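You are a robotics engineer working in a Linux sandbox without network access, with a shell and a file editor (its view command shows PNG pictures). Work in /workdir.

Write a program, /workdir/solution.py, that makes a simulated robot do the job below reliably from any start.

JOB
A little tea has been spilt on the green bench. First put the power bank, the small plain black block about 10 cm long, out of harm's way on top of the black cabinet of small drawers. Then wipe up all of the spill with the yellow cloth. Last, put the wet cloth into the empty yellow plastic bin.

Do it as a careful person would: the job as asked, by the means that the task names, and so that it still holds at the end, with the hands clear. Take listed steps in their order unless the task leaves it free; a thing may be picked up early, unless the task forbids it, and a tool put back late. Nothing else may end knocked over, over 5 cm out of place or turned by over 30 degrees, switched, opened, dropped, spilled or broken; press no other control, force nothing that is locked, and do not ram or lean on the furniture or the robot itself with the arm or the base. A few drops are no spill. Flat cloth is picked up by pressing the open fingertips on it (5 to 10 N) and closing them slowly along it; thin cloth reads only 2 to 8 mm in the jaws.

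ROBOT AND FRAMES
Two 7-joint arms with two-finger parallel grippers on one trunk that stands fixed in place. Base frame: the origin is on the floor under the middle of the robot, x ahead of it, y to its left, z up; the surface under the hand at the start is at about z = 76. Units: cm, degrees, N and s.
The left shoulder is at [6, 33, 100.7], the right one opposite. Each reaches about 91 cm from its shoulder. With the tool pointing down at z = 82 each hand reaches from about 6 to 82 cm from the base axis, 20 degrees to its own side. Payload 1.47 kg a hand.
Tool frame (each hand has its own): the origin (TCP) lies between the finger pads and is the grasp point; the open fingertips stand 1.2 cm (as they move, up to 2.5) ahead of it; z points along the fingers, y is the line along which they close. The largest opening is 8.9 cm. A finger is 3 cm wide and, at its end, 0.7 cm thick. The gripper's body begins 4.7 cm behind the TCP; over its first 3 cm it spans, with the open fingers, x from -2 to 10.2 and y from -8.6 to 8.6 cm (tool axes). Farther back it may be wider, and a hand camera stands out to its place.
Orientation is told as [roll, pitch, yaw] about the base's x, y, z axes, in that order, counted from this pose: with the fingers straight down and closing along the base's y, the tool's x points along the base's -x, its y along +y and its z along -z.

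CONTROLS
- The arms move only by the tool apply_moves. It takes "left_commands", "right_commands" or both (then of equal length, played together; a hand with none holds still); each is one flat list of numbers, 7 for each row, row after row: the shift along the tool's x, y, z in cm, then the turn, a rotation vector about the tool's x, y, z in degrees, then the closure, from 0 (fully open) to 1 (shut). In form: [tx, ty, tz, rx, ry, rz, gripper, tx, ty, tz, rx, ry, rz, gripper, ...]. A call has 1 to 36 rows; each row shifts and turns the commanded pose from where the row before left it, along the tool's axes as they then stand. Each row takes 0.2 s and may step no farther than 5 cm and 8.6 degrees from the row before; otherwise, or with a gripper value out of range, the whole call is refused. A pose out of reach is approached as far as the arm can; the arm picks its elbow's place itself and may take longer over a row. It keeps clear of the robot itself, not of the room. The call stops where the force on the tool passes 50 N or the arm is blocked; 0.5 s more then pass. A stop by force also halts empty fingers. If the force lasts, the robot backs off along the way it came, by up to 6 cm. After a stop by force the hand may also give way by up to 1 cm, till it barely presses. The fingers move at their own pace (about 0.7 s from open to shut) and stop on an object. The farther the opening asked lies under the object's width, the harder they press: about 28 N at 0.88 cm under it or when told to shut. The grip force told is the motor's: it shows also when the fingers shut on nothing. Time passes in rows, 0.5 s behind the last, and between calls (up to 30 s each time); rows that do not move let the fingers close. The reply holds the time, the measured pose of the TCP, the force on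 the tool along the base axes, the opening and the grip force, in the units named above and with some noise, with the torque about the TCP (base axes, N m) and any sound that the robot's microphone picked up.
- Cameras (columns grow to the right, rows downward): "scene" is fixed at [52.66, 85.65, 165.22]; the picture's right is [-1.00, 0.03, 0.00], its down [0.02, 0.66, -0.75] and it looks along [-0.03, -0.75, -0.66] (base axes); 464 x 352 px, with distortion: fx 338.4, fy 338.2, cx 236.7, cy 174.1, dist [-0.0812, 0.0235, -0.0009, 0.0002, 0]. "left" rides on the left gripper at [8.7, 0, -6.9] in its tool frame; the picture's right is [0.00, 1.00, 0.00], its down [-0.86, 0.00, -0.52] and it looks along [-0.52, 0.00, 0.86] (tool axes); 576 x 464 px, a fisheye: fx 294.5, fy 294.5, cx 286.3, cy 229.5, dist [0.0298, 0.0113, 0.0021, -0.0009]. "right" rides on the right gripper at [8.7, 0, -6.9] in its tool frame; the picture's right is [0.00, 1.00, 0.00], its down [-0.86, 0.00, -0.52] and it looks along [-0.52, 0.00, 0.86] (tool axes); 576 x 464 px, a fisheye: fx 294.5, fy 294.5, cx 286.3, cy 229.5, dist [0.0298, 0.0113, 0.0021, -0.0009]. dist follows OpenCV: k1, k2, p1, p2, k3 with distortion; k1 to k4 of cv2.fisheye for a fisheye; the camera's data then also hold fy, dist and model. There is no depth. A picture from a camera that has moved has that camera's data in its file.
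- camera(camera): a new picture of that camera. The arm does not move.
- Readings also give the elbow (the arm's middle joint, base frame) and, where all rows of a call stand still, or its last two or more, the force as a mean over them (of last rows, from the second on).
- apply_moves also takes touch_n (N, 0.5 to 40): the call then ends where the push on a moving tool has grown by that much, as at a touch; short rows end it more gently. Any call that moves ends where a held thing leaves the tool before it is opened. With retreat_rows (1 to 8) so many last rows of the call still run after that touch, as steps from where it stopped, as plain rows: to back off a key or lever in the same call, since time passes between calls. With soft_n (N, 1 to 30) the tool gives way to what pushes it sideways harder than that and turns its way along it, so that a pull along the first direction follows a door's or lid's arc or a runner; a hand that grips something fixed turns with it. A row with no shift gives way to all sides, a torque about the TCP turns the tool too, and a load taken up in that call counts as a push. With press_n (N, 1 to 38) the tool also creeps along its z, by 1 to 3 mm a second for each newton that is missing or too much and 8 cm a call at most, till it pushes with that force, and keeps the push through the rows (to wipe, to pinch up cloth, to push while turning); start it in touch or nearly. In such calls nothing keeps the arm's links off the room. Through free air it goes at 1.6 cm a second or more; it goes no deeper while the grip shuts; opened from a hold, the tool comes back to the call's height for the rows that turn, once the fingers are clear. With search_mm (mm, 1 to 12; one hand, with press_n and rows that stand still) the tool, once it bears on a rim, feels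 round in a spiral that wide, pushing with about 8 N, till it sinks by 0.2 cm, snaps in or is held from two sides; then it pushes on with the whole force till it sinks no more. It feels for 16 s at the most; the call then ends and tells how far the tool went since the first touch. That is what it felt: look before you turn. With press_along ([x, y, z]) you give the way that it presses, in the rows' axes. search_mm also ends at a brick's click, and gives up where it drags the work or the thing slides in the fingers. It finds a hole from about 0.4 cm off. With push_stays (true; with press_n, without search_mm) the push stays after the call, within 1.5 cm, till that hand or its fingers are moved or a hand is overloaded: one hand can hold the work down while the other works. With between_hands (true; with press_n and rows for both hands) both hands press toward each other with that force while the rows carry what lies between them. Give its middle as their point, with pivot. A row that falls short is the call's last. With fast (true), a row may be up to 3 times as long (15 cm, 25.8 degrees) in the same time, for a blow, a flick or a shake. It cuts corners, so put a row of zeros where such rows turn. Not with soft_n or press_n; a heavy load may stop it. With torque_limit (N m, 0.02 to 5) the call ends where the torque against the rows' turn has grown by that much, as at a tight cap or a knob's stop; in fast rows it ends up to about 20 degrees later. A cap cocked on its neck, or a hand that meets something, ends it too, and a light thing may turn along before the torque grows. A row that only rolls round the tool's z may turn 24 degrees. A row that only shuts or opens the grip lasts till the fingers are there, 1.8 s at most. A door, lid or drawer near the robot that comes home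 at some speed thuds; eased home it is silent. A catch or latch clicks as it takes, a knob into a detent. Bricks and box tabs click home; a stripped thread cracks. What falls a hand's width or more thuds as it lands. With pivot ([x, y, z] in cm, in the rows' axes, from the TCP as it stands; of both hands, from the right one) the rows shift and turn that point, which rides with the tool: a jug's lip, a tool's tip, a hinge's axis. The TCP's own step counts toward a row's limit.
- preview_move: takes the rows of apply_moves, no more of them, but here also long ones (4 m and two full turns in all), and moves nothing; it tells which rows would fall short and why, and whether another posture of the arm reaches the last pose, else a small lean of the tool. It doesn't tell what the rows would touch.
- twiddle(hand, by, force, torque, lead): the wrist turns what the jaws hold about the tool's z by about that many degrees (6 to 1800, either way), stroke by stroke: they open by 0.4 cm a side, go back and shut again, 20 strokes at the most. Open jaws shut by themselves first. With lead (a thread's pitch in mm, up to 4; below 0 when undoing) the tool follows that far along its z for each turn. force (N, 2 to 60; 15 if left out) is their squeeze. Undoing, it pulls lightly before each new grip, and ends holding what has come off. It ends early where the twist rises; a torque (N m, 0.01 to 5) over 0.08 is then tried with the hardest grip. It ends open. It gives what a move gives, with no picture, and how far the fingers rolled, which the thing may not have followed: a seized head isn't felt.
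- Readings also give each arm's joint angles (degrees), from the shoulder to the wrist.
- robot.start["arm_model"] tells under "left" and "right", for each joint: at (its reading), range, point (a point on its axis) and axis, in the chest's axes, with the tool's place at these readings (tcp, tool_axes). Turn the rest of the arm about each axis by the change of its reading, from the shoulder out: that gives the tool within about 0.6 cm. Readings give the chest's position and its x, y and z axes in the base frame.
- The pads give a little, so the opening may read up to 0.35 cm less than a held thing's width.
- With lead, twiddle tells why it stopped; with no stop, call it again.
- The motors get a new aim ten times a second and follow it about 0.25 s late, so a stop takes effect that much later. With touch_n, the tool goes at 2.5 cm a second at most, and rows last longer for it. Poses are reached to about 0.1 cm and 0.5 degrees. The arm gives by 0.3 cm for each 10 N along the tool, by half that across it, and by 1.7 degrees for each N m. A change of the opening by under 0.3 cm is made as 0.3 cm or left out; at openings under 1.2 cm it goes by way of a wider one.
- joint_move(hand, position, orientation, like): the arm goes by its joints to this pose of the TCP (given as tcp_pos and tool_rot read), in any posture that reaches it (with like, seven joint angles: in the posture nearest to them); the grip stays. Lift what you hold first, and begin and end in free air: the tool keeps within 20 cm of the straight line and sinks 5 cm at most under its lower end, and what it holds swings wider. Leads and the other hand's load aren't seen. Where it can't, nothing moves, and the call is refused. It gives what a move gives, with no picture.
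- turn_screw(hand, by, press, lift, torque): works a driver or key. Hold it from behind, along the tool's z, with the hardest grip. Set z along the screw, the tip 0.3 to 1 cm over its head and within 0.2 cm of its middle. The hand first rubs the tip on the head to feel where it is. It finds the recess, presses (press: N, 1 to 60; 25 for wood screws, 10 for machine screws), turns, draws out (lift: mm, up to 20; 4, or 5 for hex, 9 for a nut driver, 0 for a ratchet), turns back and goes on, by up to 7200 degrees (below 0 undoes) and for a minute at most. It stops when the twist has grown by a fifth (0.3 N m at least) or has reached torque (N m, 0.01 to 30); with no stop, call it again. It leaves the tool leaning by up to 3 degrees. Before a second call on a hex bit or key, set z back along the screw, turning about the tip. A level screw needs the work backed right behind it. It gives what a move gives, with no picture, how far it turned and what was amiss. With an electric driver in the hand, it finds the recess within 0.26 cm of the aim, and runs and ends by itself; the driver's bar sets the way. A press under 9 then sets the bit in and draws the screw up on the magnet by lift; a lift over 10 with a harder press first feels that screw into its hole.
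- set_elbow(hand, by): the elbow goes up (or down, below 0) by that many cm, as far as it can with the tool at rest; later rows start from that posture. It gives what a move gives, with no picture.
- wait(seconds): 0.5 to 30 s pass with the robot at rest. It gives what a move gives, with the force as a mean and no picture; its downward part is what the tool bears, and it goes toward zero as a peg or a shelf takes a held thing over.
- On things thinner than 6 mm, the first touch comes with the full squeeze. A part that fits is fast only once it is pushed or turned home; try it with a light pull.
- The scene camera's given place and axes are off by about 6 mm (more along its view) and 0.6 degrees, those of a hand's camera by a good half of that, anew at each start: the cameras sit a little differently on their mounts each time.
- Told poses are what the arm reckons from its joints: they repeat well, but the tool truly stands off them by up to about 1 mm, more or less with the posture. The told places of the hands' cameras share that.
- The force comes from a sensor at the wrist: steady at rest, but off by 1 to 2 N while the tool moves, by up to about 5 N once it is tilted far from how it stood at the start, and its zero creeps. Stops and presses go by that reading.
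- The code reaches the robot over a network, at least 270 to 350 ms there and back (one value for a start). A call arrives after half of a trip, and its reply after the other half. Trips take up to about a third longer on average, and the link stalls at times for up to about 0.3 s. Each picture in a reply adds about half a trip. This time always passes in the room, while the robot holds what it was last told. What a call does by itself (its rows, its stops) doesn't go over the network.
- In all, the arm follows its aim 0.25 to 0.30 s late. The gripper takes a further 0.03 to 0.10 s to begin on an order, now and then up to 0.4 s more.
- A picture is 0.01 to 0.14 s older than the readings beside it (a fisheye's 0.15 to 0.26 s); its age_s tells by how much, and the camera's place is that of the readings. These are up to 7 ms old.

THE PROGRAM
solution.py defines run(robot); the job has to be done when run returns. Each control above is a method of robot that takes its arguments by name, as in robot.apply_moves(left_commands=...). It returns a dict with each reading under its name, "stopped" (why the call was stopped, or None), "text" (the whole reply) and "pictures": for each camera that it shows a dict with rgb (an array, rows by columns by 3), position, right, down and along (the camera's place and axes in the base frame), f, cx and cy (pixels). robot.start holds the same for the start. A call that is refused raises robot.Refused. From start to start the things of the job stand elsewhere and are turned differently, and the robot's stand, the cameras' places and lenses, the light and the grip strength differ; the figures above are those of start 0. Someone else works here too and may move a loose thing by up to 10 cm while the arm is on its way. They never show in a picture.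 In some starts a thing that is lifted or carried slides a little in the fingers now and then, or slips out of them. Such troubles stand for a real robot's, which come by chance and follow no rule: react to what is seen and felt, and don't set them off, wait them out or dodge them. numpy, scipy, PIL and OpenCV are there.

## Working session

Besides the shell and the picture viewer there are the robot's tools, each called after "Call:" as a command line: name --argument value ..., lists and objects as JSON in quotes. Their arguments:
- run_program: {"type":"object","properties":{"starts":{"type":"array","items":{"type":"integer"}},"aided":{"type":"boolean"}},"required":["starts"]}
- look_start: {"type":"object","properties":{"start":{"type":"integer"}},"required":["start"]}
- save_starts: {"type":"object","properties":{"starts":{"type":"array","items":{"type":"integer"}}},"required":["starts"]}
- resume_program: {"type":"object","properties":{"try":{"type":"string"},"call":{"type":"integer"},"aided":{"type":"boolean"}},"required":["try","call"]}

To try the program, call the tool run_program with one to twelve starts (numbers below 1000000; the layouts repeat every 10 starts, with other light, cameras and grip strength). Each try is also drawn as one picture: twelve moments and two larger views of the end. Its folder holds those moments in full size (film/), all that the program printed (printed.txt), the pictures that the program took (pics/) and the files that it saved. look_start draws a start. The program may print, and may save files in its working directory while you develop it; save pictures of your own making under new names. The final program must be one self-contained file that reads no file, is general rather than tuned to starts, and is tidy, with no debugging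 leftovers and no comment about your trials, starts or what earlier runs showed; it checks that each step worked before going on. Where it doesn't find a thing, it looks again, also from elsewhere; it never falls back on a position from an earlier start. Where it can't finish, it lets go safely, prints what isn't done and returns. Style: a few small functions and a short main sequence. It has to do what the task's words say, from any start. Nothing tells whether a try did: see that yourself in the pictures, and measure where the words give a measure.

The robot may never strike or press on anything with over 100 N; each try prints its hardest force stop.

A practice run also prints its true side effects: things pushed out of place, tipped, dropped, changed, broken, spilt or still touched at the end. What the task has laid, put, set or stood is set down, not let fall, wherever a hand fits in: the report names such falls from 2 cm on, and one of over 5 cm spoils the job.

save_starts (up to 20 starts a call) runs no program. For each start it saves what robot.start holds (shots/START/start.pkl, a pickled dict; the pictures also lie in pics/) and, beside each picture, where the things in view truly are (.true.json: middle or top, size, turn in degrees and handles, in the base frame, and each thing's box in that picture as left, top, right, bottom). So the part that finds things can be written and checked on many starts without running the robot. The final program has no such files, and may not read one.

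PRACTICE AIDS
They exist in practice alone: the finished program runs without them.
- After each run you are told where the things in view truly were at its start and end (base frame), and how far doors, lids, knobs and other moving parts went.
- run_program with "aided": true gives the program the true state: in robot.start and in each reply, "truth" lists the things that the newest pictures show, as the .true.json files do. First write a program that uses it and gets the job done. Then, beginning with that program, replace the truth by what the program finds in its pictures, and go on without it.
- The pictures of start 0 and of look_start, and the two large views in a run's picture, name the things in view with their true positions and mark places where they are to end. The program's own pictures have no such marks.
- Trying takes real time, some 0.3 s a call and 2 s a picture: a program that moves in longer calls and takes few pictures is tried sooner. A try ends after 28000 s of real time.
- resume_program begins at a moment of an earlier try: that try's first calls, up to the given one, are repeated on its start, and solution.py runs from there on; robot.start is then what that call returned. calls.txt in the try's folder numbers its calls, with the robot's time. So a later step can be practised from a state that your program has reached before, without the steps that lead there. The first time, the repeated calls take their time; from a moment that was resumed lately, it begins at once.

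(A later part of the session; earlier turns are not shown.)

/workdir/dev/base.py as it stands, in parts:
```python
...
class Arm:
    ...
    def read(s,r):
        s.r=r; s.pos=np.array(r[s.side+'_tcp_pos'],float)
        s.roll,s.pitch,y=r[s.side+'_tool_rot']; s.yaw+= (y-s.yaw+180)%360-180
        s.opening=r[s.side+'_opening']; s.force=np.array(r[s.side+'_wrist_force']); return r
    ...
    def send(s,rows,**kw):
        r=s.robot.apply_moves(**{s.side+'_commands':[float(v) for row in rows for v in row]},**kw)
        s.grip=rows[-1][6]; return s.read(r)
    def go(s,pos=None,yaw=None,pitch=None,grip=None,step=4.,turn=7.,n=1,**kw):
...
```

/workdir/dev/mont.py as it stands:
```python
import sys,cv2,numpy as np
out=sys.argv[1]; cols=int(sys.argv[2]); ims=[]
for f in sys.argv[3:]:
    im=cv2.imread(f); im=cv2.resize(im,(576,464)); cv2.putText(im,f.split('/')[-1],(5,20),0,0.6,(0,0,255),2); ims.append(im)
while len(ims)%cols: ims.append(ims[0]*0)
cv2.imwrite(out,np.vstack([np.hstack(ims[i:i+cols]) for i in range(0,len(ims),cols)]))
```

View /workdir/dev/v.png

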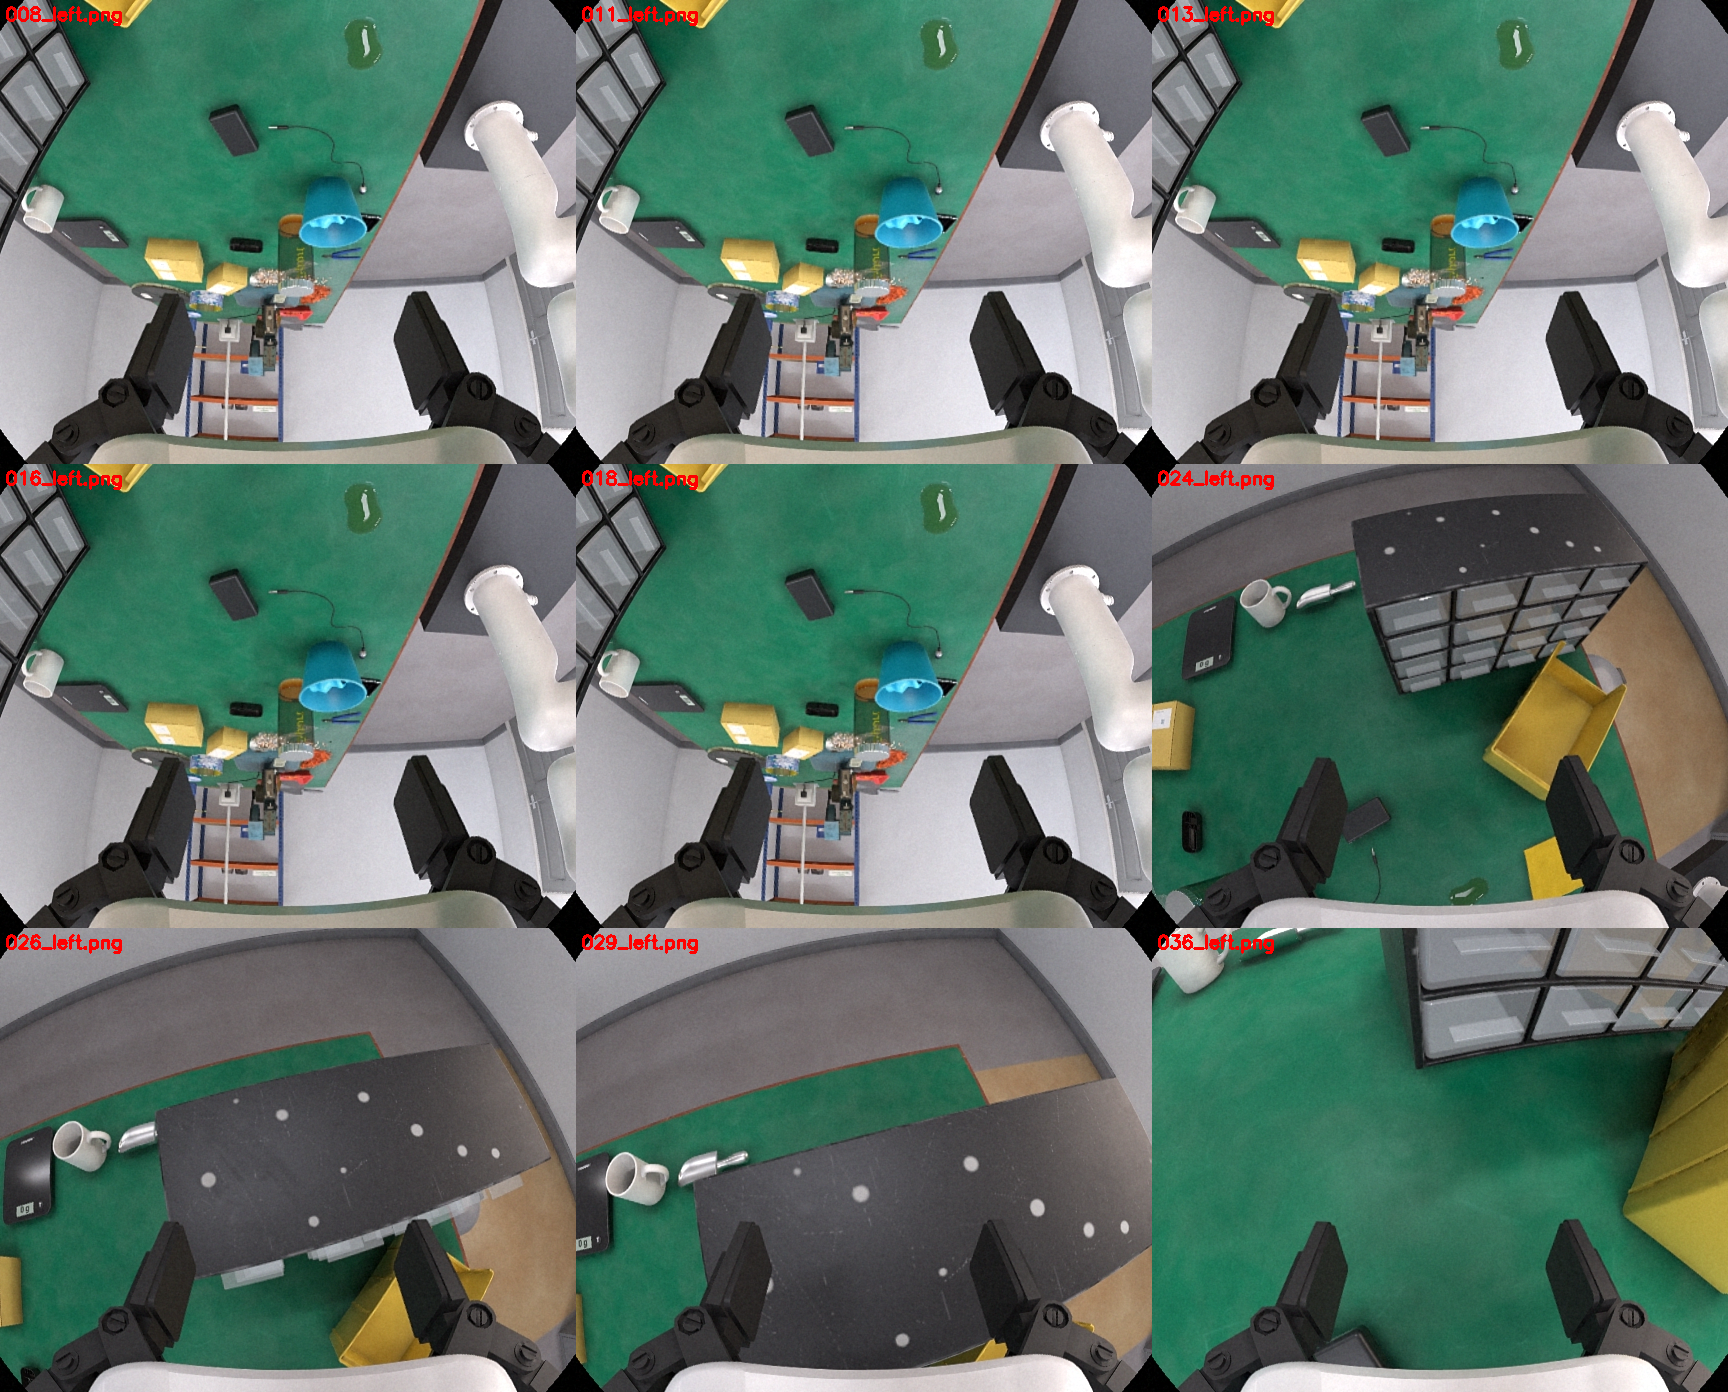

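```bash
cd /workdir; cat dev/base.py > solution.py; cat >> solution.py <<'E'
def run(robot):
    L,R=Arm(robot,'left'),Arm(robot,'right')
    T={t['name']:t for t in robot.start['truth']}
    L.go([45,30,118],90,0)
    R.go([45,-12,108],0,0)
    L.go([45,18,114],270,0); L.go([45,14,112],270,-45)
    robot.camera(camera='left')
    R.go(grip=1,n=6); robot.camera(camera='left')
    R.go(yaw=-90,grip=1); robot.camera(camera='left')
    R.go(grip=0.44,n=4); robot.camera(camera='left')
    R.go(grip=0,n=4); r=robot.camera(camera='left')
    L.go([45,30,118],270,0); L.go([36,40,112],270,0)
    c=np.array(T['microfibre cloth']['centre'])
    R.go([c[0],c[1],95],-180,0); robot.camera(camera='right')
    R.go([c[0],c[1],80],-180,0); robot.camera(camera='right')
    R.go([c[0],c[1],76],-180,0,step=0.4,touch_n=4)
    r=R.send([[0,0,0,0,0,0,0]]*5,press_n=7); print(r['text'])
    r=R.send([[0,0,0,0,0,0,g] for g in np.linspace(0.04,1,25)]+[[0,0,0,0,0,0,1]]*3,press_n=7); print(r['text'])
    robot.camera(camera='right'); robot.camera(camera='left')
    r=R.go([c[0],c[1],90],-180,0,step=1.5); print(r['text'])
    robot.camera(camera='right'); r=robot.camera(camera='left'); print(r['truth']); robot.camera(camera='scene')
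E
```

```text
(no output)
```

Call:
run_program --starts '[0]' --aided true

```text
start 0: the program ran to its end; ended at 55 s after 29 calls; force stops 0; side effects: wiping cloth is still touched; wiping cloth was laid on the spill, not wiped over it; picture: runs/003_start0/film.png
truly, at the start (base frame, cm): power bank middle [53.7, 35.0, 77.1], turned 107.0 degrees; parts cabinet top top [83.5, 3.0, 106.0], turned -90.0 degrees; microfibre cloth middle [34.4, 2.7, 76.3], its own corners [[28.5, 9.0, 76.5], [28.4, -2.6, 76.5], [39.9, -3.5, 76.3], [40.1, 8.2, 76.3]], 100% lying open; parts bin middle [60.7, -2.5, 82.2], turned 38.0 degrees
truly, at the end (base frame, cm): power bank middle [53.7, 35.0, 77.1], turned 107.0 degrees; parts cabinet top top [83.5, 3.0, 106.0], turned -90.0 degrees; microfibre cloth middle [34.1, 2.7, 87.2], its own corners [[29.3, 5.8, 85.6], [29.6, -0.6, 85.2], [39.4, 0.3, 85.8], [37.7, 6.0, 84.7]], 33% lying open; parts bin middle [60.7, -2.5, 82.2], turned 38.0 degrees; tea bottle cap middle [43.3, 65.7, 93.3], turned -162.0 degrees; used blue glove middle [36.7, 52.0, 81.3]; teal scrap pail middle [36.4, 52.4, 81.3], turned -90.0 degrees; earphone cord middle [36.1, 41.2, 76.1]; earphone jack middle [46.6, 35.0, 76.3], turned -90.0 degrees; earphone middle [29.3, 51.2, 76.7], turned -85.0 degrees; tea bottle middle [43.3, 65.7, 85.0], turned -162.0 degrees; phone middle [30.6, 64.8, 76.4], turned -102.0 degrees
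truly, parts that move: top left parts cabinet drawer slides from 0 (shut) to 125 (open) mm: 0 at the start, 0 to 0 on the way, 0 at the end; top right parts cabinet drawer slides from 0 (shut) to 125 (open) mm: 0 at the start, 0 to 0 on the way, 0 at the end; top third parts cabinet drawer slides from 0 (shut) to 125 (open) mm: 0 at the start, 0 to 0 on the way, 0 at the end; second right parts cabinet drawer slides from 0 (shut) to 125 (open) mm: 0 at the start, 0 to 0 on the way, 0 at the end; second third parts cabinet drawer slides from 0 (shut) to 125 (open) mm: 0 at the start, 0 to 0 on the way, 0 at the end; top second parts cabinet drawer slides from 0 (shut) to 125 (open) mm: 0 at the start, 0 to 0 on the way, 0 at the end; third right parts cabinet drawer slides from 0 (shut) to 125 (open) mm: 0 at the start, 0 to 0 on the way, 0 at the end; second left parts cabinet drawer slides from 0 (shut) to 125 (open) mm: 0 at the start, 0 to 0 on the way, 0 at the end
_rot: [0.0, 0.3, -90.2]
left_wrist_force: [0.4, 0.2, -0.1]
left_wrist_torque: [-0.04, 0.07, -0.02]
left_opening: 8.89
left_finger_force: 0.2
left_joint angles: [27.7, -37.0, -26.1, 120.1, -15.7, 93.9, 95.0]
left_elbow: [-5.2, 41.5, 126.87]
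right_tcp_pos: [34.26, 2.65, 89.68]
right_tool_rot: [0.2, -0.2, 179.8]
right_wrist_force: [0.2, 0.0, -0.5]
right_wrist_torque: [0.0, 0.03, 0.03]
right_opening: 0.84
right_finger_force: 27.5
right_joint angles: [33.0, 2.4, 18.7, 126.4, -1.0, 51.6, 52.5]
right_elbow: [10.31, -28.2, 129.8]
right joints allow a turn about the tool's z of: [120.0, -220.0]
chest position: [0.0, 0.0, 100.69]
chest axes: [[1.0, 0.0, 0.0], [0.0, 1.0, 0.0], [0.0, 0.0, 1.0]]
[{'name': 'power bank', 'centre': [53.7, 35.0, 77.1], 'size': [9.5, 5.0, 2.2], 'yaw': 107.0, 'tilt': 0, 'foot_top_z': [76.0, 78.2]}, {'name': 'parts cabinet top', 'top': [83.5, 3.0, 106.0], 'size': [38.8, 14.8], 'yaw': -90.0}, {'name': 'microfibre cloth', 'centre': [34.1, 2.7, 87.1], 'corners': [[39.4, 0.3, 85.8], [39.0, 5.2, 87.2], [29.3, 5.8, 85.6], [29.6, -0.6, 85.2]], 'top_z': 89.2, 'own_corners': [[29.3, 5.8, 85.6], [29.6, -0.6, 85.2], [39.4, 0.3, 85.8], [37.7, 6.0, 84.7]], 'lies_open': 0.33}, {'name': 'parts bin', 'centre': [60.7, -2.5, 82.2], 'size': [15.0, 23.5, 12.5], 'yaw': 38.0, 'tilt': 0, 'foot_top_z': [76.0, 88.5], 'handles': [[67.8, -11.5, 82.5]]}, {'name': 'tea bottle cap', 'centre': [43.3, 65.7, 93.3], 'size': [7.8, 7.8, 1.8], 'yaw': -162.0, 'tilt': 0, 'foot_top_z': [92.4, 94.2]}, {'name': 'used blue glove', 'centre': [36.7, 52.0, 81.3], 'corners': [[41.4, 51.1, 82.8], [37.8, 55.7, 80.0], [31.9, 51.9, 81.1], [34.2, 47.6, 82.7]], 'top_z': 85.3}, {'name': 'teal scrap pail', 'centre': [36.4, 52.4, 81.3], 'size': [12.7, 12.4, 10.6], 'yaw': -90.0, 'tilt': 0, 'foot_top_z': [76.0, 86.5]}, {'name': 'earphone cord', 'centre': [36.1, 41.2, 76.1], 'corners': [[44.9, 35.0, 76.2], [29.4, 49.8, 76.3], [29.4, 49.8, 76.3], [44.0, 34.9, 76.2]], 'top_z': 76.3}, {'name': 'earphone jack', 'centre': [46.6, 35.0, 76.3], 'size': [0.6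, 3.2, 0.6], 'yaw': -90.0, 'tilt': 0, 'foot_top_z': [76.0, 76.6]}, {'name': 'earphone', 'centre': [29.3, 51.2, 76.7], 'size': [2.8, 1.3, 1.3], 'yaw': -85.0, 'tilt': 1, 'foot_top_z': [76.0, 77.3]}, {'name': 'tea bottle', 'centre': [43.3, 65.7, 85.0], 'size': [8.4, 8.4, 18.0], 'yaw': -162.0, 'tilt': 0, 'foot_top_z': [76.0, 94.0]}, {'name': 'phone', 'centre': [30.6, 64.8, 76.4], 'size': [7.8, 16.4, 0.9], 'yaw': -102.0, 'tilt': 0, 'foot_top_z': [76.0, 76.9]}]
```

```bash
cd /workdir/runs/003_start0/pics; ls *.png; grep -E "^(left|right) t=" ../printed.txt | cut -c1-220 | tail -5; grep -E "^right_(tcp|wrist_force|opening|finger)|^time|press|push" ../printed.txt | cut -c1-200; python3 /workdir/dev/mont.py /workdir/dev/v.png 3 $(ls *.png | grep -v ^000 | head -12)
```

```text
000_left.png
000_right.png
000_scene.png
008_left.png
011_left.png
013_left.png
016_left.png
018_left.png
024_right.png
026_right.png
032_right.png
033_left.png
035_right.png
036_left.png
037_scene.png
left t=32.9 want [ 36  40 112] 270.0 0.0 got [ 35.98  39.93 111.9 ] 269.8 0.2 0.1 open 8.89 F [-0.3  0.  -0.1] j [27.7, -37.4, -26.2, 120.5, -15.8, 93.7, 95.0] elbow [-5.4, 41.6, 126.9] stop None pics []
right t=36.3 want [34.4  2.7 95. ] -180.0 0.0 got [34.38  2.68 95.01] -180.3 -0.4 -0.2 open 8.89 F [ 0.   0.1 -0.5] j [33.2, -1.5, 17.9, 121.5, 1.0, 60.0, 51.0] elbow [8.6, -29.3, 130.09] stop None pics []
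right t=38.5 want [34.4  2.7 80. ] -180.0 0.0 got [34.51  2.75 80.12] -179.7 0.2 0.1 open 8.89 F [0.2 0.3 0.4] j [34.3, 13.7, 17.1, 131.0, -7.3, 36.0, 56.5] elbow [14.9, -25.1, 128.01] stop None pics []
right t=41.6 want [34.4  2.7 76. ] -180.0 0.0 got [34.44  2.77 77.67] -179.7 0.3 0.1 open 8.89 F [-0.4 -0.7  2. ] j [35.0, 17.2, 16.1, 131.4, -9.4, 32.2, 58.1] elbow [16.21, -24.1, 127.19] stop stopped in row 9 (right ha
right t=53.6 want [34.4  2.7 90. ] -180.0 0.0 got [34.26  2.65 89.68] -180.2 -0.2 0.2 open 0.84 F [ 0.2  0.  -0.5] j [33.0, 2.4, 18.7, 126.4, -1.0, 51.6, 52.5] elbow [10.31, -28.2, 129.8] stop None pics []
time_s: 43.6
right_tcp_pos: [34.44, 2.77, 77.6]
right_wrist_force: [-1.6, -0.7, 6.4]
right_opening: 8.91
right_finger_force: 0.3
time_s: 50.0
right_tcp_pos: [34.55, 2.83, 78.86]
right_wrist_force: [0.4, 1.3, 5.5]
right_opening: 0.84
right_finger_force: 28.1
time_s: 53.6
right_tcp_pos: [34.26, 2.65, 89.68]
right_wrist_force: [0.2, 0.0, -0.5]
right_opening: 0.84
right_finger_force: 27.5
```

View /workdir/dev/v.png

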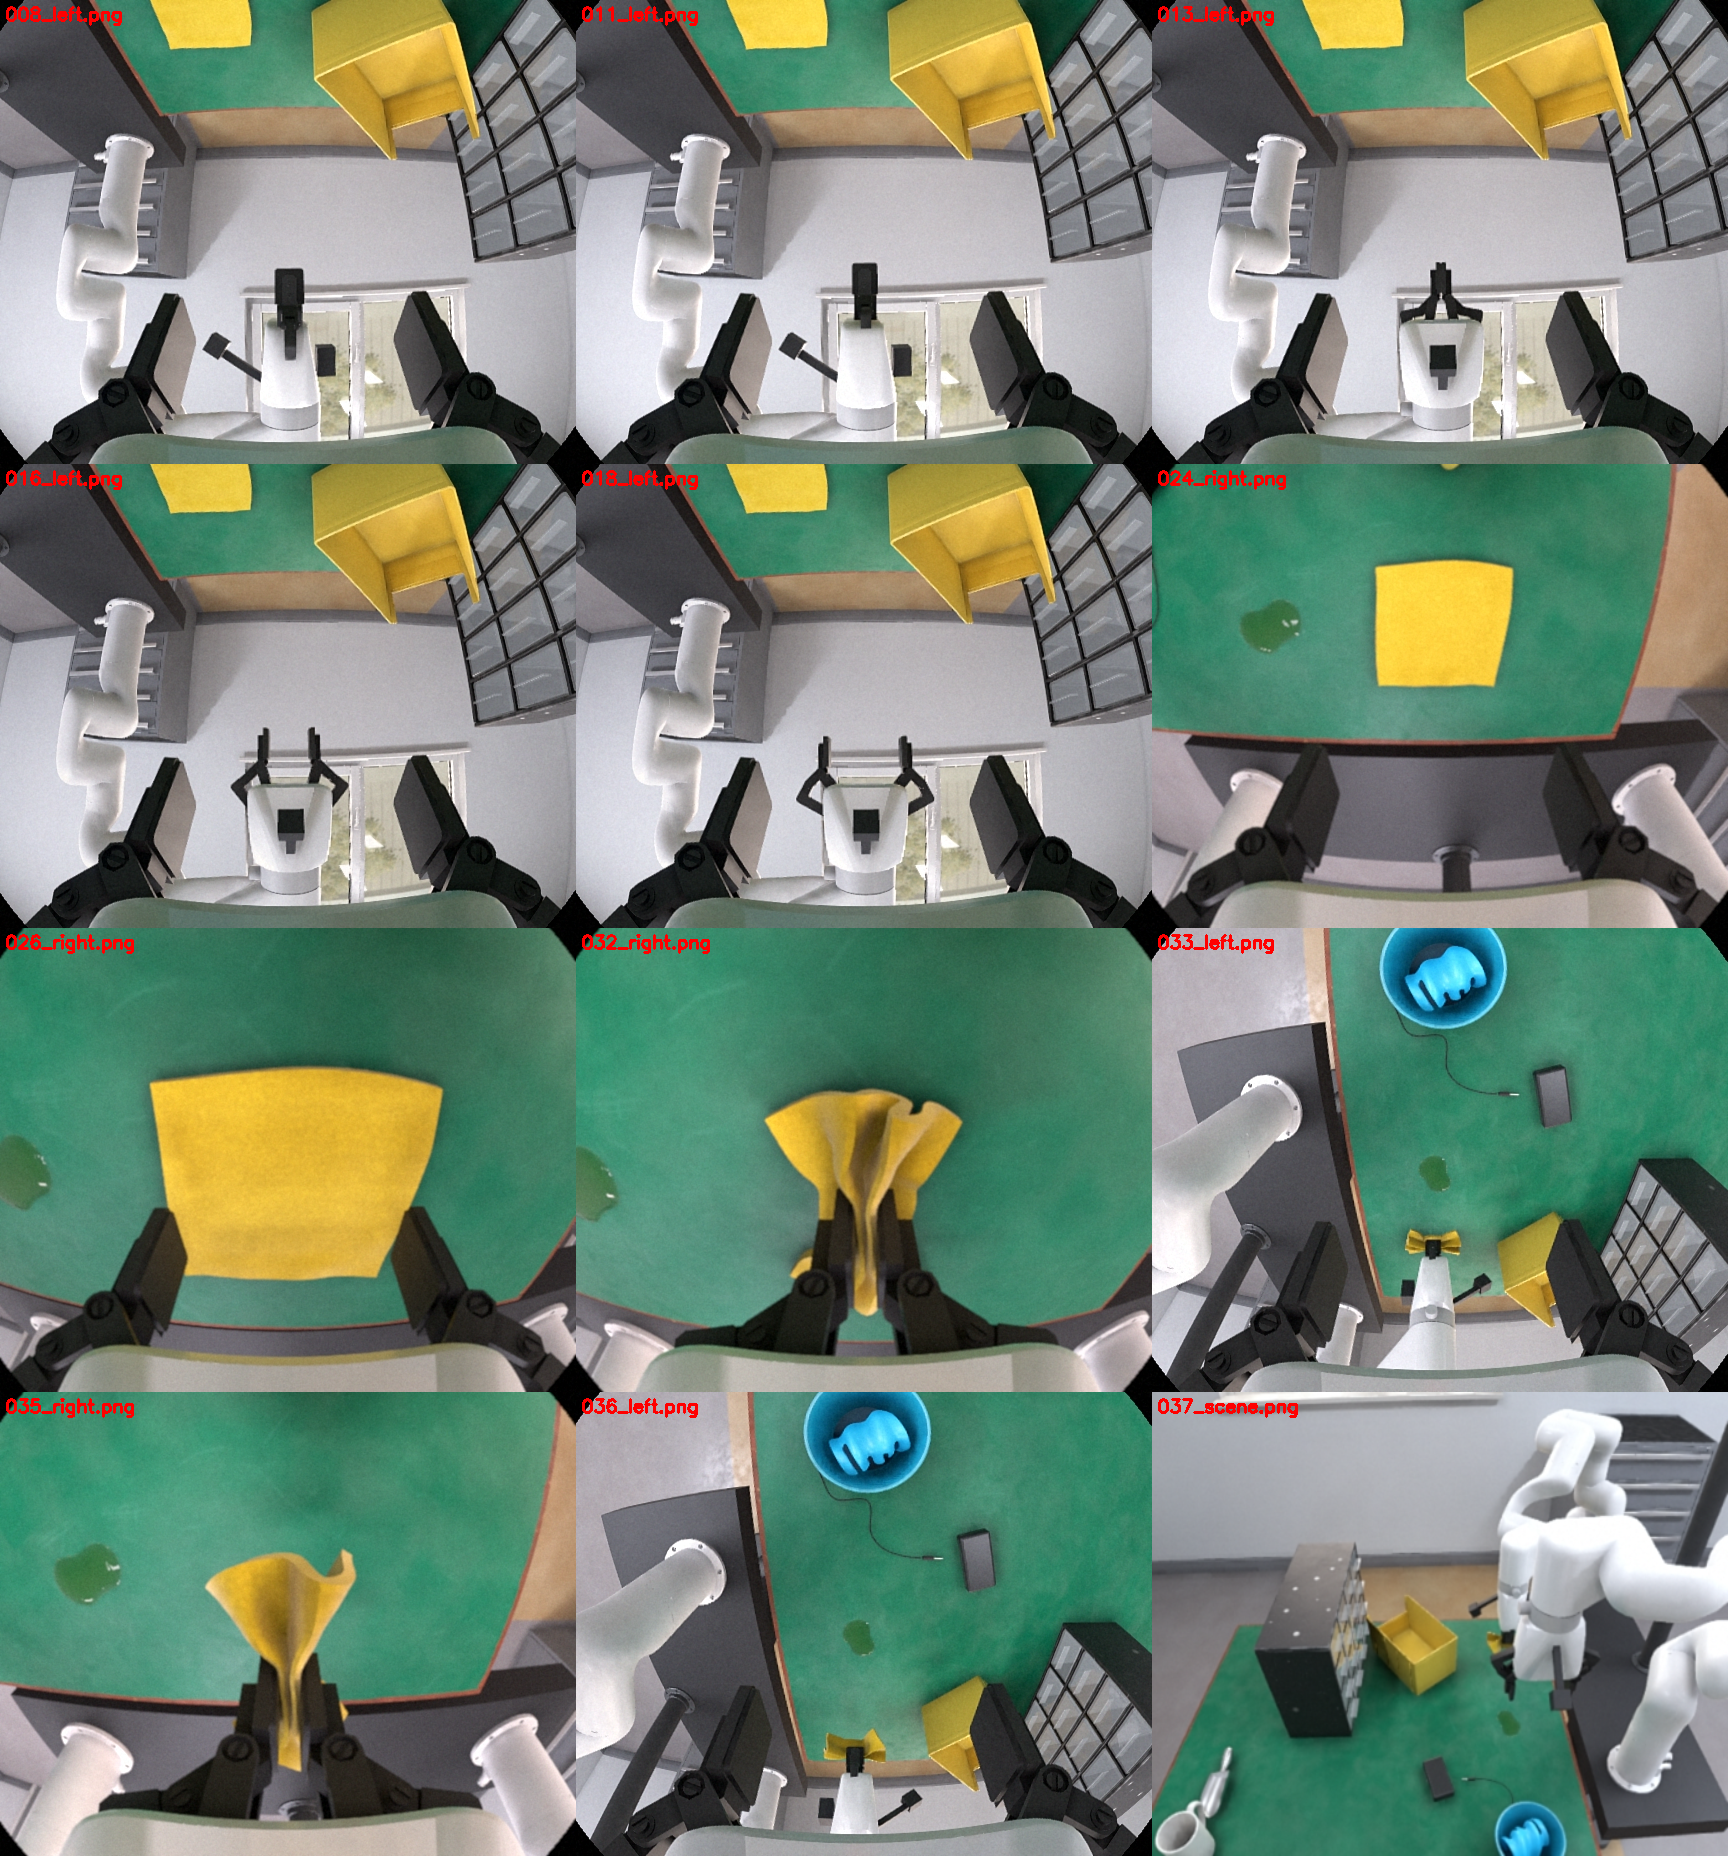

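```bash
cd /workdir; cat > dev/vis.py <<'E'
import numpy as np, cv2, json, pickle
def load(path):
    d=json.load(open(path.replace('.png','.json')))
    for k in('position','right','down','along','dist'): d[k]=np.array(d[k],float)
    d['rgb']=cv2.imread(path)[:,:,::-1].copy(); return d
def project(pic,pts):
    q=(np.asarray(pts,float)-pic['position'])@np.array([pic['right'],pic['down'],pic['along']]).T
    x,y,z=q[...,0],q[...,1],q[...,2]; k=pic['dist']
    if pic['model']=='fisheye':
        r=np.hypot(x,y)+1e-9; t=np.arctan2(r,z); s=t*(1+k[0]*t**2+k[1]*t**4+k[2]*t**6+k[3]*t**8)/r; u,v=x*s,y*s
    else:
        x,y=x/z,y/z; r2=x*x+y*y; s=1+k[0]*r2+k[1]*r2**2+k[4]*r2**3
        u=x*s+2*k[2]*x*y+k[3]*(r2+2*x*x); v=y*s+k[2]*(r2+2*y*y)+2*k[3]*x*y
    return np.stack([pic['f']*u+pic['cx'],pic['fy']*v+pic['cy']],-1)
E
cat > dev/t1.py <<'E'
import sys; sys.path.insert(0,'dev')
from vis import *
ims=[]
for n in ['008','011','013','016','018']:
    p=load(f'runs/003_start0/pics/{n}_left.png')
    xs,zs=np.meshgrid(45+np.arange(-12,12,1/15),108+np.arange(22,-4,-1/15))
    uv=project(p,np.stack([xs,xs*0-12,zs],-1)).astype(np.float32)
    im=cv2.remap(p['rgb'][:,:,::-1].copy(),uv[...,0],uv[...,1],cv2.INTER_CUBIC)
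    for i in range(-12,12,2): cv2.line(im,((i+12)*15,0),((i+12)*15,999),(0,0,255) if i==0 else (255,100,0),1)
    for i in range(-4,22,2): cv2.line(im,(0,(22-i)*15),(999,(22-i)*15),(0,0,255) if i==0 else (255,100,0),1); cv2.putText(im,str(i),(0,(22-i)*15),0,0.4,(0,0,255))
    ims.append(im)
cv2.imwrite('dev/v.png',np.hstack(ims))
E
python3 dev/t1.py
```

```text
(no output)
```

View /workdir/dev/v.png

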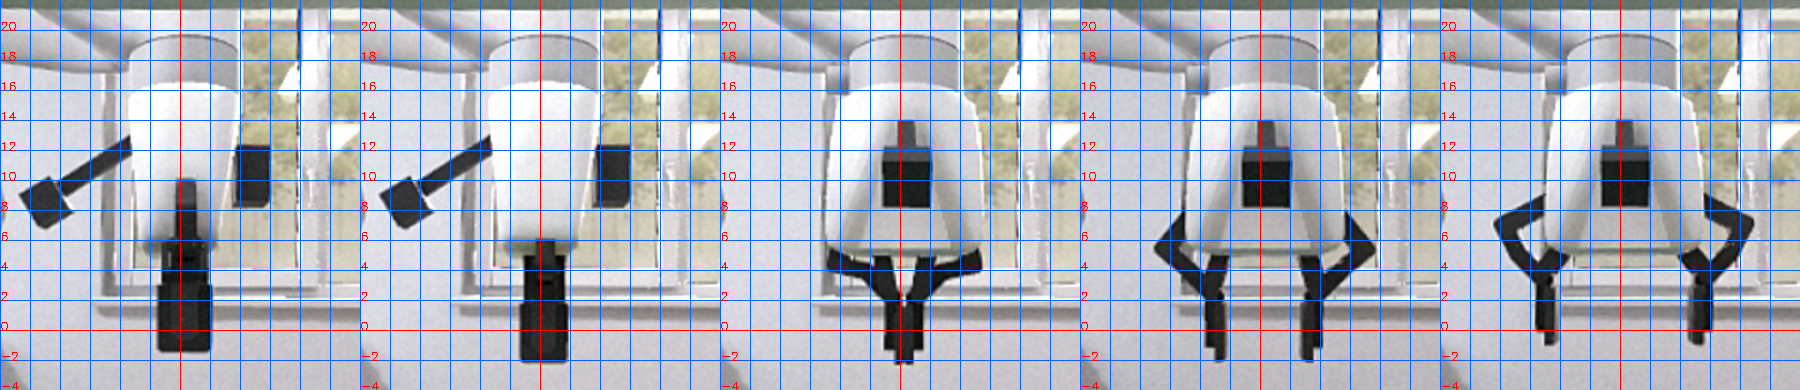

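```bash
cd /workdir; cat dev/base.py > solution.py; cat >> solution.py <<'E'
def run(robot):
    L,R=Arm(robot,'left'),Arm(robot,'right')
    R.grip=1; r=robot.wait(seconds=0.5); L.read(r); R.read(r); R.yaw=-180; L.yaw=270
    L.go([36,50,118],270,0)
    R.go([34.5,19.5,92],-180,0); robot.camera(camera='right')
    for dx in [0,-2.5,2.5]:
        R.go([34.5+dx,12,83],-180,0)
        r=R.go([34.5+dx,12,77.5],-180,0,step=0.4,touch_n=3)
        r=R.send([[0,0,0,0,0,0,1]]*4,press_n=6)
        rows=R.rows([34.5+dx,27,R.pos[2]],-180,0,1,step=1)
        r=R.send(rows,press_n=6); print(R.pos,R.force,R.opening,r['stopped']); robot.camera(camera='right')
        R.go([34.5+dx,27,85],-180,0,step=2)
        R.go([31,19.5,92],-180,0); r=robot.camera(camera='right'); print([t for t in r['truth'] if 'cloth' in t['name'] or 'spill' in t['name']])
    R.go([45,0,100],-180,0); R.go([60.7,-2.5,98],-232,0); robot.camera(camera='right');
    L.go([34,22,100],270,0);robot.camera(camera='left'); robot.camera(camera='scene')
E
```

```text
(no output)
```

Call:
resume_program --try "003_start0" --call 26 --aided true

```text
start 0: the program ran to its end; ended at 113 s after 34 calls; force stops 0; side effects: wiping cloth is still touched; picture: runs/004_start0/film.png
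truly, at the start (base frame, cm): power bank middle [53.7, 35.0, 77.1], turned 107.0 degrees; parts cabinet top top [83.5, 3.0, 106.0], turned -90.0 degrees; microfibre cloth middle [34.4, 2.7, 76.3], its own corners [[28.5, 9.0, 76.5], [28.4, -2.6, 76.5], [39.9, -3.5, 76.3], [40.1, 8.2, 76.3]], 100% lying open; parts bin middle [60.7, -2.5, 82.2], turned 38.0 degrees
truly, at the end (base frame, cm): power bank middle [53.7, 35.0, 77.1], turned 107.0 degrees; parts cabinet top top [83.5, 3.0, 106.0], turned -90.0 degrees; microfibre cloth middle [60.7, -2.2, 95.4], its own corners [[60.3, 2.8, 93.2], [55.5, -0.2, 93.2], [62.1, -7.6, 93.7], [64.3, -2.6, 92.9]], 31% lying open; parts bin middle [60.7, -2.5, 82.2], turned 38.0 degrees; top third parts cabinet drawer middle [83.0, -1.9, 100.8], slid to 0.0 (shut 0.0, open 12.5); second third parts cabinet drawer middle [83.0, -1.9, 93.5], slid to 0.0 (shut 0.0, open 12.5); top right parts cabinet drawer middle [83.0, -11.6, 100.8], slid to 0.0 (shut 0.0, open 12.5); second right parts cabinet drawer middle [83.0, -11.6, 93.5], slid to 0.0 (shut 0.0, open 12.5); top second parts cabinet drawer middle [83.0, 7.8, 100.8], slid to 0.0 (shut 0.0, open 12.5); second second parts cabinet drawer middle [83.0, 7.8, 93.5], slid to 0.0 (shut 0.0, open 12.5); third third parts cabinet drawer middle [83.0, -1.9, 86.2], slid to 0.0 (shut 0.0, open 12.5); third right parts cabinet drawer middle [83.0, -11.6, 86.2], slid to 0.0 (shut 0.0, open 12.5); third second parts cabinet drawer middle [83.0, 7.8, 86.2], slid to 0.0 (shut 0.0, open 12.5); bottom third parts cabinet drawer middle [83.0, -1.9, 78.9], slid to 0.0 (shut 0.0, open 12.5); earphone jack middle [46.6, 35.0, 76.3], turned -90.0 degrees; top left parts cabinet drawer middle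 [83.0, 17.5, 100.8], slid to 0.0 (shut 0.0, open 12.5)
truly, parts that move: top left parts cabinet drawer slides from 0 (shut) to 125 (open) mm: 0 at the start, 0 to 0 on the way, 0 at the end; top right parts cabinet drawer slides from 0 (shut) to 125 (open) mm: 0 at the start, 0 to 0 on the way, 0 at the end; top third parts cabinet drawer slides from 0 (shut) to 125 (open) mm: 0 at the start, 0 to 0 on the way, 0 at the end; second right parts cabinet drawer slides from 0 (shut) to 125 (open) mm: 0 at the start, 0 to 0 on the way, 0 at the end; second third parts cabinet drawer slides from 0 (shut) to 125 (open) mm: 0 at the start, 0 to 0 on the way, 0 at the end; top second parts cabinet drawer slides from 0 (shut) to 125 (open) mm: 0 at the start, 0 to 0 on the way, 0 at the end; third right parts cabinet drawer slides from 0 (shut) to 125 (open) mm: 0 at the start, 0 to 0 on the way, 0 at the end; second left parts cabinet drawer slides from 0 (shut) to 125 (open) mm: 0 at the start, 0 to 0 on the way, 0 at the end
-11.7, 63.4, 72.7] elbow [18.29, -12.19, 118.08] stop None pics []
right t=87.4 want [31.  19.5 92. ] -180.0 0.0 got [31.03 19.51 92.03] -180.0 -0.1 0.0 open 0.84 F [ 0.3  0.2 -0.3] j [50.1, 24.6, 17.4, 93.3, -7.9, 63.3, 69.5] elbow [15.47, -19.18, 125.31] stop None pics []
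[{'name': 'microfibre cloth', 'centre': [30.9, 19.6, 89.5], 'corners': [[36.2, 17.6, 88.1], [35.8, 21.9, 89.6], [25.7, 22.1, 88.0], [26.5, 16.3, 87.4]], 'top_z': 91.5, 'own_corners': [[25.7, 22.1, 88.0], [26.5, 16.3, 87.4], [36.2, 17.6, 88.1], [33.6, 21.9, 86.6]], 'lies_open': 0.31}]
right t=89.8 want [37. 12. 83.] -180.0 0.0 got [37.08 11.96 83.09] -179.9 0.4 0.0 open 0.84 F [ 0.2  0.1 -0.1] j [42.4, 24.5, 14.2, 109.1, -8.4, 47.2, 61.1] elbow [17.49, -20.7, 125.3] stop None pics []
right t=92.8 want [37.  12.  77.5] -180.0 0.0 got [36.91 11.98 79.53] -179.9 -0.2 0.0 open 0.84 F [ 0.2 -0.1  1.3] j [42.8, 28.2, 13.7, 109.9, -9.2, 43.0, 61.6] elbow [18.58, -19.6, 124.09] stop stopped in row 11 (right hand): the force on the tool changed by as much as was asked; the commanded pose now lies on the row's line, as far along as the tool got pics []
[37.14 26.91 79.11] [-0.2 -3.8  6.4] 0.84 None
right t=100.8 want [37. 27. 85.] -180.0 0.0 got [36.79 27.14 84.67] -179.9 0.0 0.1 open 0.84 F [ 0.   0.2 -0.3] j [55.5, 49.5, 12.5, 64.7, -10.3, 66.9, 67.7] elbow [19.61, -11.29, 115.8] stop None pics []
right t=102.7 want [31.  19.5 92. ] -180.0 0.0 got [31.01 19.42 91.99] -180.0 0.3 -0.3 open 0.84 F [ 0.2  0.2 -0.3] j [51.9, 23.8, 15.1, 94.3, -7.0, 62.4, 69.0] elbow [15.12, -19.22, 125.51] stop None pics []
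[{'name': 'microfibre cloth', 'centre': [30.8, 19.5, 89.4], 'corners': [[36.1, 17.4, 88.1], [35.7, 21.9, 89.6], [25.6, 21.9, 87.8], [26.5, 16.1, 87.4]], 'top_z': 91.4, 'own_corners': [[25.6, 21.9, 87.8], [26.5, 16.1, 87.4], [36.1, 17.4, 88.1], [33.6, 21.8, 86.6]], 'lies_open': 0.31}]
right t=105.5 want [ 45   0 100] -180.0 0.0 got [4.492e+01 1.000e-02 9.993e+01] -179.9 -0.1 -0.1 open 0.84 F [ 0.   0.4 -0.5] j [33.2, 6.7, 7.4, 103.6, -0.8, 69.8, 40.7] elbow [12.8, -27.7, 129.21] stop None pics []
right t=108.0 want [60.7 -2.5 98. ] -232.0 0.0 got [60.68 -2.48 98.07] -232.2 0.0 0.1 open 0.79 F [ 0.   0.2 -0.2] j [30.4, 32.0, -1.8, 70.8, 1.0, 77.4, 80.8] elbow [23.3, -22.99, 122.82] stop None pics []
left t=111.4 want [ 34  22 100] 270.0 0.0 got [33.99 21.93 99.93] 269.8 0.1 0.1 open 8.89 F [ 0.4  0.5 -0.3] j [33.3, -35.5, -9.4, 142.7, -5.9, 72.5, 117.1] elbow [-4.2, 40.69, 127.61] stop None pics []
```

```bash
cd /workdir/runs/004_start0/pics; ls *.png; grep -E "^\[[0-9]" ../printed.txt | cut -c1-200; python3 /workdir/dev/mont.py /workdir/dev/v.png 3 $(ls *.png | grep -v ^000 | tail -10 | grep -v scene)
```

```text
040_right.png
047_right.png
050_right.png
057_right.png
060_right.png
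067_right.png
070_right.png
074_right.png
077_left.png
078_scene.png
[34.6  26.98 79.07] [ 0.3 -3.5  5.9] 0.84 None
[32.17 27.05 79.08] [-0.1 -3.8  6.6] 0.84 None
[37.14 26.91 79.11] [-0.2 -3.8  6.4] 0.84 None
```

View /workdir/dev/v.png

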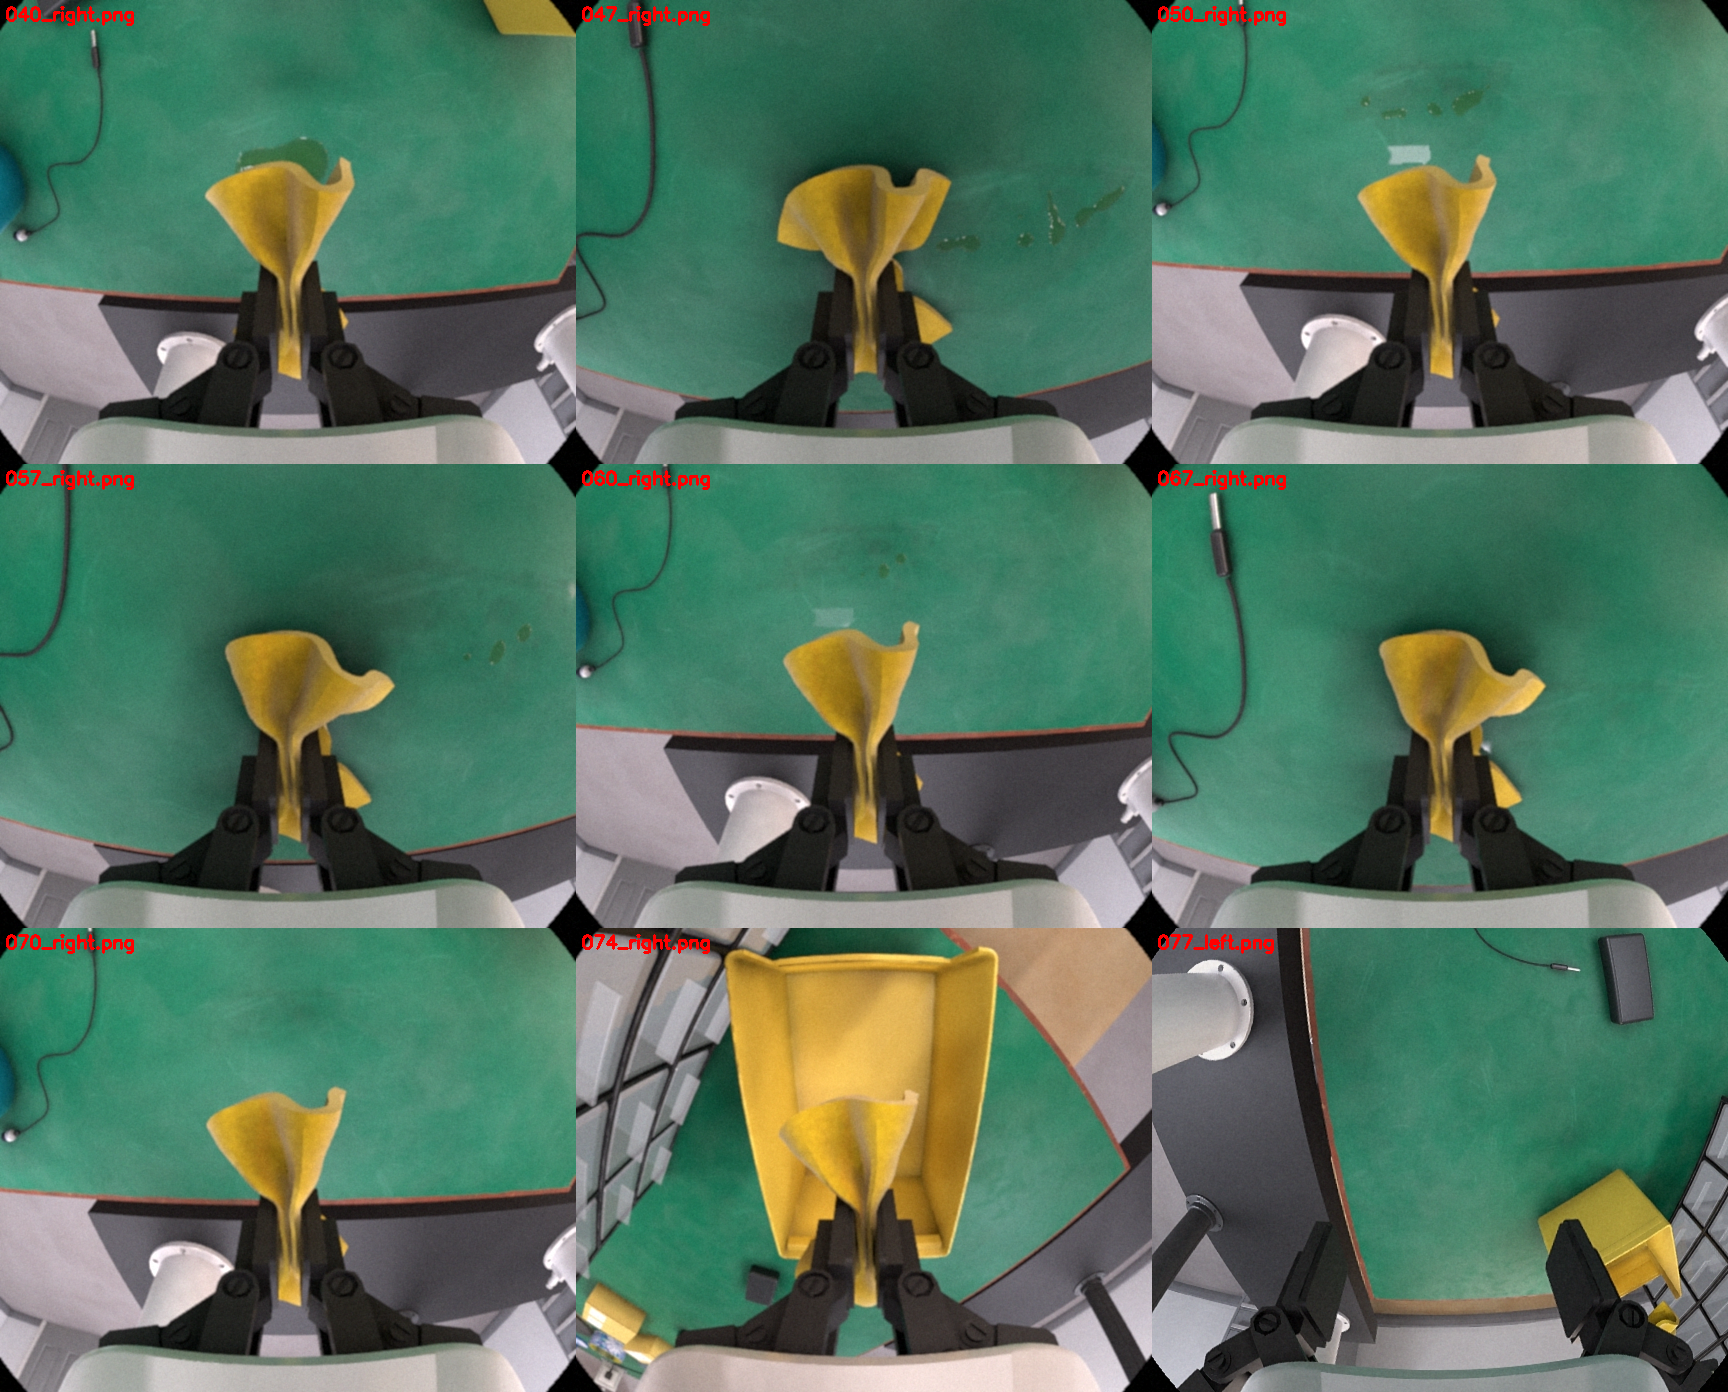

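Call:
save_starts --starts '[20,21,22,23,24,25,26,27,28,29,30,31,32,33,34,35,36,37,38,39]'

```text
shots/20: start.pkl, pics/000_scene.true.json, pics/000_right.true.json, pics/000_left.true.json
shots/21: start.pkl, pics/000_scene.true.json, pics/000_right.true.json, pics/000_left.true.json
shots/22: start.pkl, pics/000_scene.true.json, pics/000_right.true.json, pics/000_left.true.json
shots/23: start.pkl, pics/000_scene.true.json, pics/000_right.true.json, pics/000_left.true.json
shots/24: start.pkl, pics/000_scene.true.json, pics/000_right.true.json, pics/000_left.true.json
shots/25: start.pkl, pics/000_scene.true.json, pics/000_right.true.json, pics/000_left.true.json
shots/26: start.pkl, pics/000_scene.true.json, pics/000_right.true.json, pics/000_left.true.json
shots/27: start.pkl, pics/000_scene.true.json, pics/000_right.true.json, pics/000_left.true.json
shots/28: start.pkl, pics/000_scene.true.json, pics/000_right.true.json, pics/000_left.true.json
shots/29: start.pkl, pics/000_scene.true.json, pics/000_right.true.json, pics/000_left.true.json
shots/30: start.pkl, pics/000_scene.true.json, pics/000_right.true.json, pics/000_left.true.json
shots/31: start.pkl, pics/000_scene.true.json, pics/000_right.true.json, pics/000_left.true.json
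shots/32: start.pkl, pics/000_scene.true.json, pics/000_right.true.json, pics/000_left.true.json
shots/33: start.pkl, pics/000_scene.true.json, pics/000_right.true.json, pics/000_left.true.json
shots/34: start.pkl, pics/000_scene.true.json, pics/000_right.true.json, pics/000_left.true.json
shots/35: start.pkl, pics/000_scene.true.json, pics/000_right.true.json, pics/000_left.true.json
shots/36: start.pkl, pics/000_scene.true.json, pics/000_right.true.json, pics/000_left.true.json
shots/37: start.pkl, pics/000_scene.true.json, pics/000_right.true.json, pics/000_left.true.json
shots/38: start.pkl, pics/000_scene.true.json, pics/000_right.true.json, pics/000_left.true.json
shots/39: start.pkl, pics/000_scene.true.json, pics/000_right.true.json, pics/000_left.true.json
```

Call:
save_starts --starts '[40,41,42,43,44,45,46,47,48,49,50,51,52,53,54,55,56,57,58,59]'

```text
shots/40: start.pkl, pics/000_scene.true.json, pics/000_right.true.json, pics/000_left.true.json
shots/41: start.pkl, pics/000_scene.true.json, pics/000_right.true.json, pics/000_left.true.json
shots/42: start.pkl, pics/000_scene.true.json, pics/000_right.true.json, pics/000_left.true.json
shots/43: start.pkl, pics/000_scene.true.json, pics/000_right.true.json, pics/000_left.true.json
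shots/44: start.pkl, pics/000_scene.true.json, pics/000_right.true.json, pics/000_left.true.json
shots/45: start.pkl, pics/000_scene.true.json, pics/000_right.true.json, pics/000_left.true.json
shots/46: start.pkl, pics/000_scene.true.json, pics/000_right.true.json, pics/000_left.true.json
shots/47: start.pkl, pics/000_scene.true.json, pics/000_right.true.json, pics/000_left.true.json
shots/48: start.pkl, pics/000_scene.true.json, pics/000_right.true.json, pics/000_left.true.json
shots/49: start.pkl, pics/000_scene.true.json, pics/000_right.true.json, pics/000_left.true.json
shots/50: start.pkl, pics/000_scene.true.json, pics/000_right.true.json, pics/000_left.true.json
shots/51: start.pkl, pics/000_scene.true.json, pics/000_right.true.json, pics/000_left.true.json
shots/52: start.pkl, pics/000_scene.true.json, pics/000_right.true.json, pics/000_left.true.json
shots/53: start.pkl, pics/000_scene.true.json, pics/000_right.true.json, pics/000_left.true.json
shots/54: start.pkl, pics/000_scene.true.json, pics/000_right.true.json, pics/000_left.true.json
shots/55: start.pkl, pics/000_scene.true.json, pics/000_right.true.json, pics/000_left.true.json
shots/56: start.pkl, pics/000_scene.true.json, pics/000_right.true.json, pics/000_left.true.json
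shots/57: start.pkl, pics/000_scene.true.json, pics/000_right.true.json, pics/000_left.true.json
shots/58: start.pkl, pics/000_scene.true.json, pics/000_right.true.json, pics/000_left.true.json
shots/59: start.pkl, pics/000_scene.true.json, pics/000_right.true.json, pics/000_left.true.json
```

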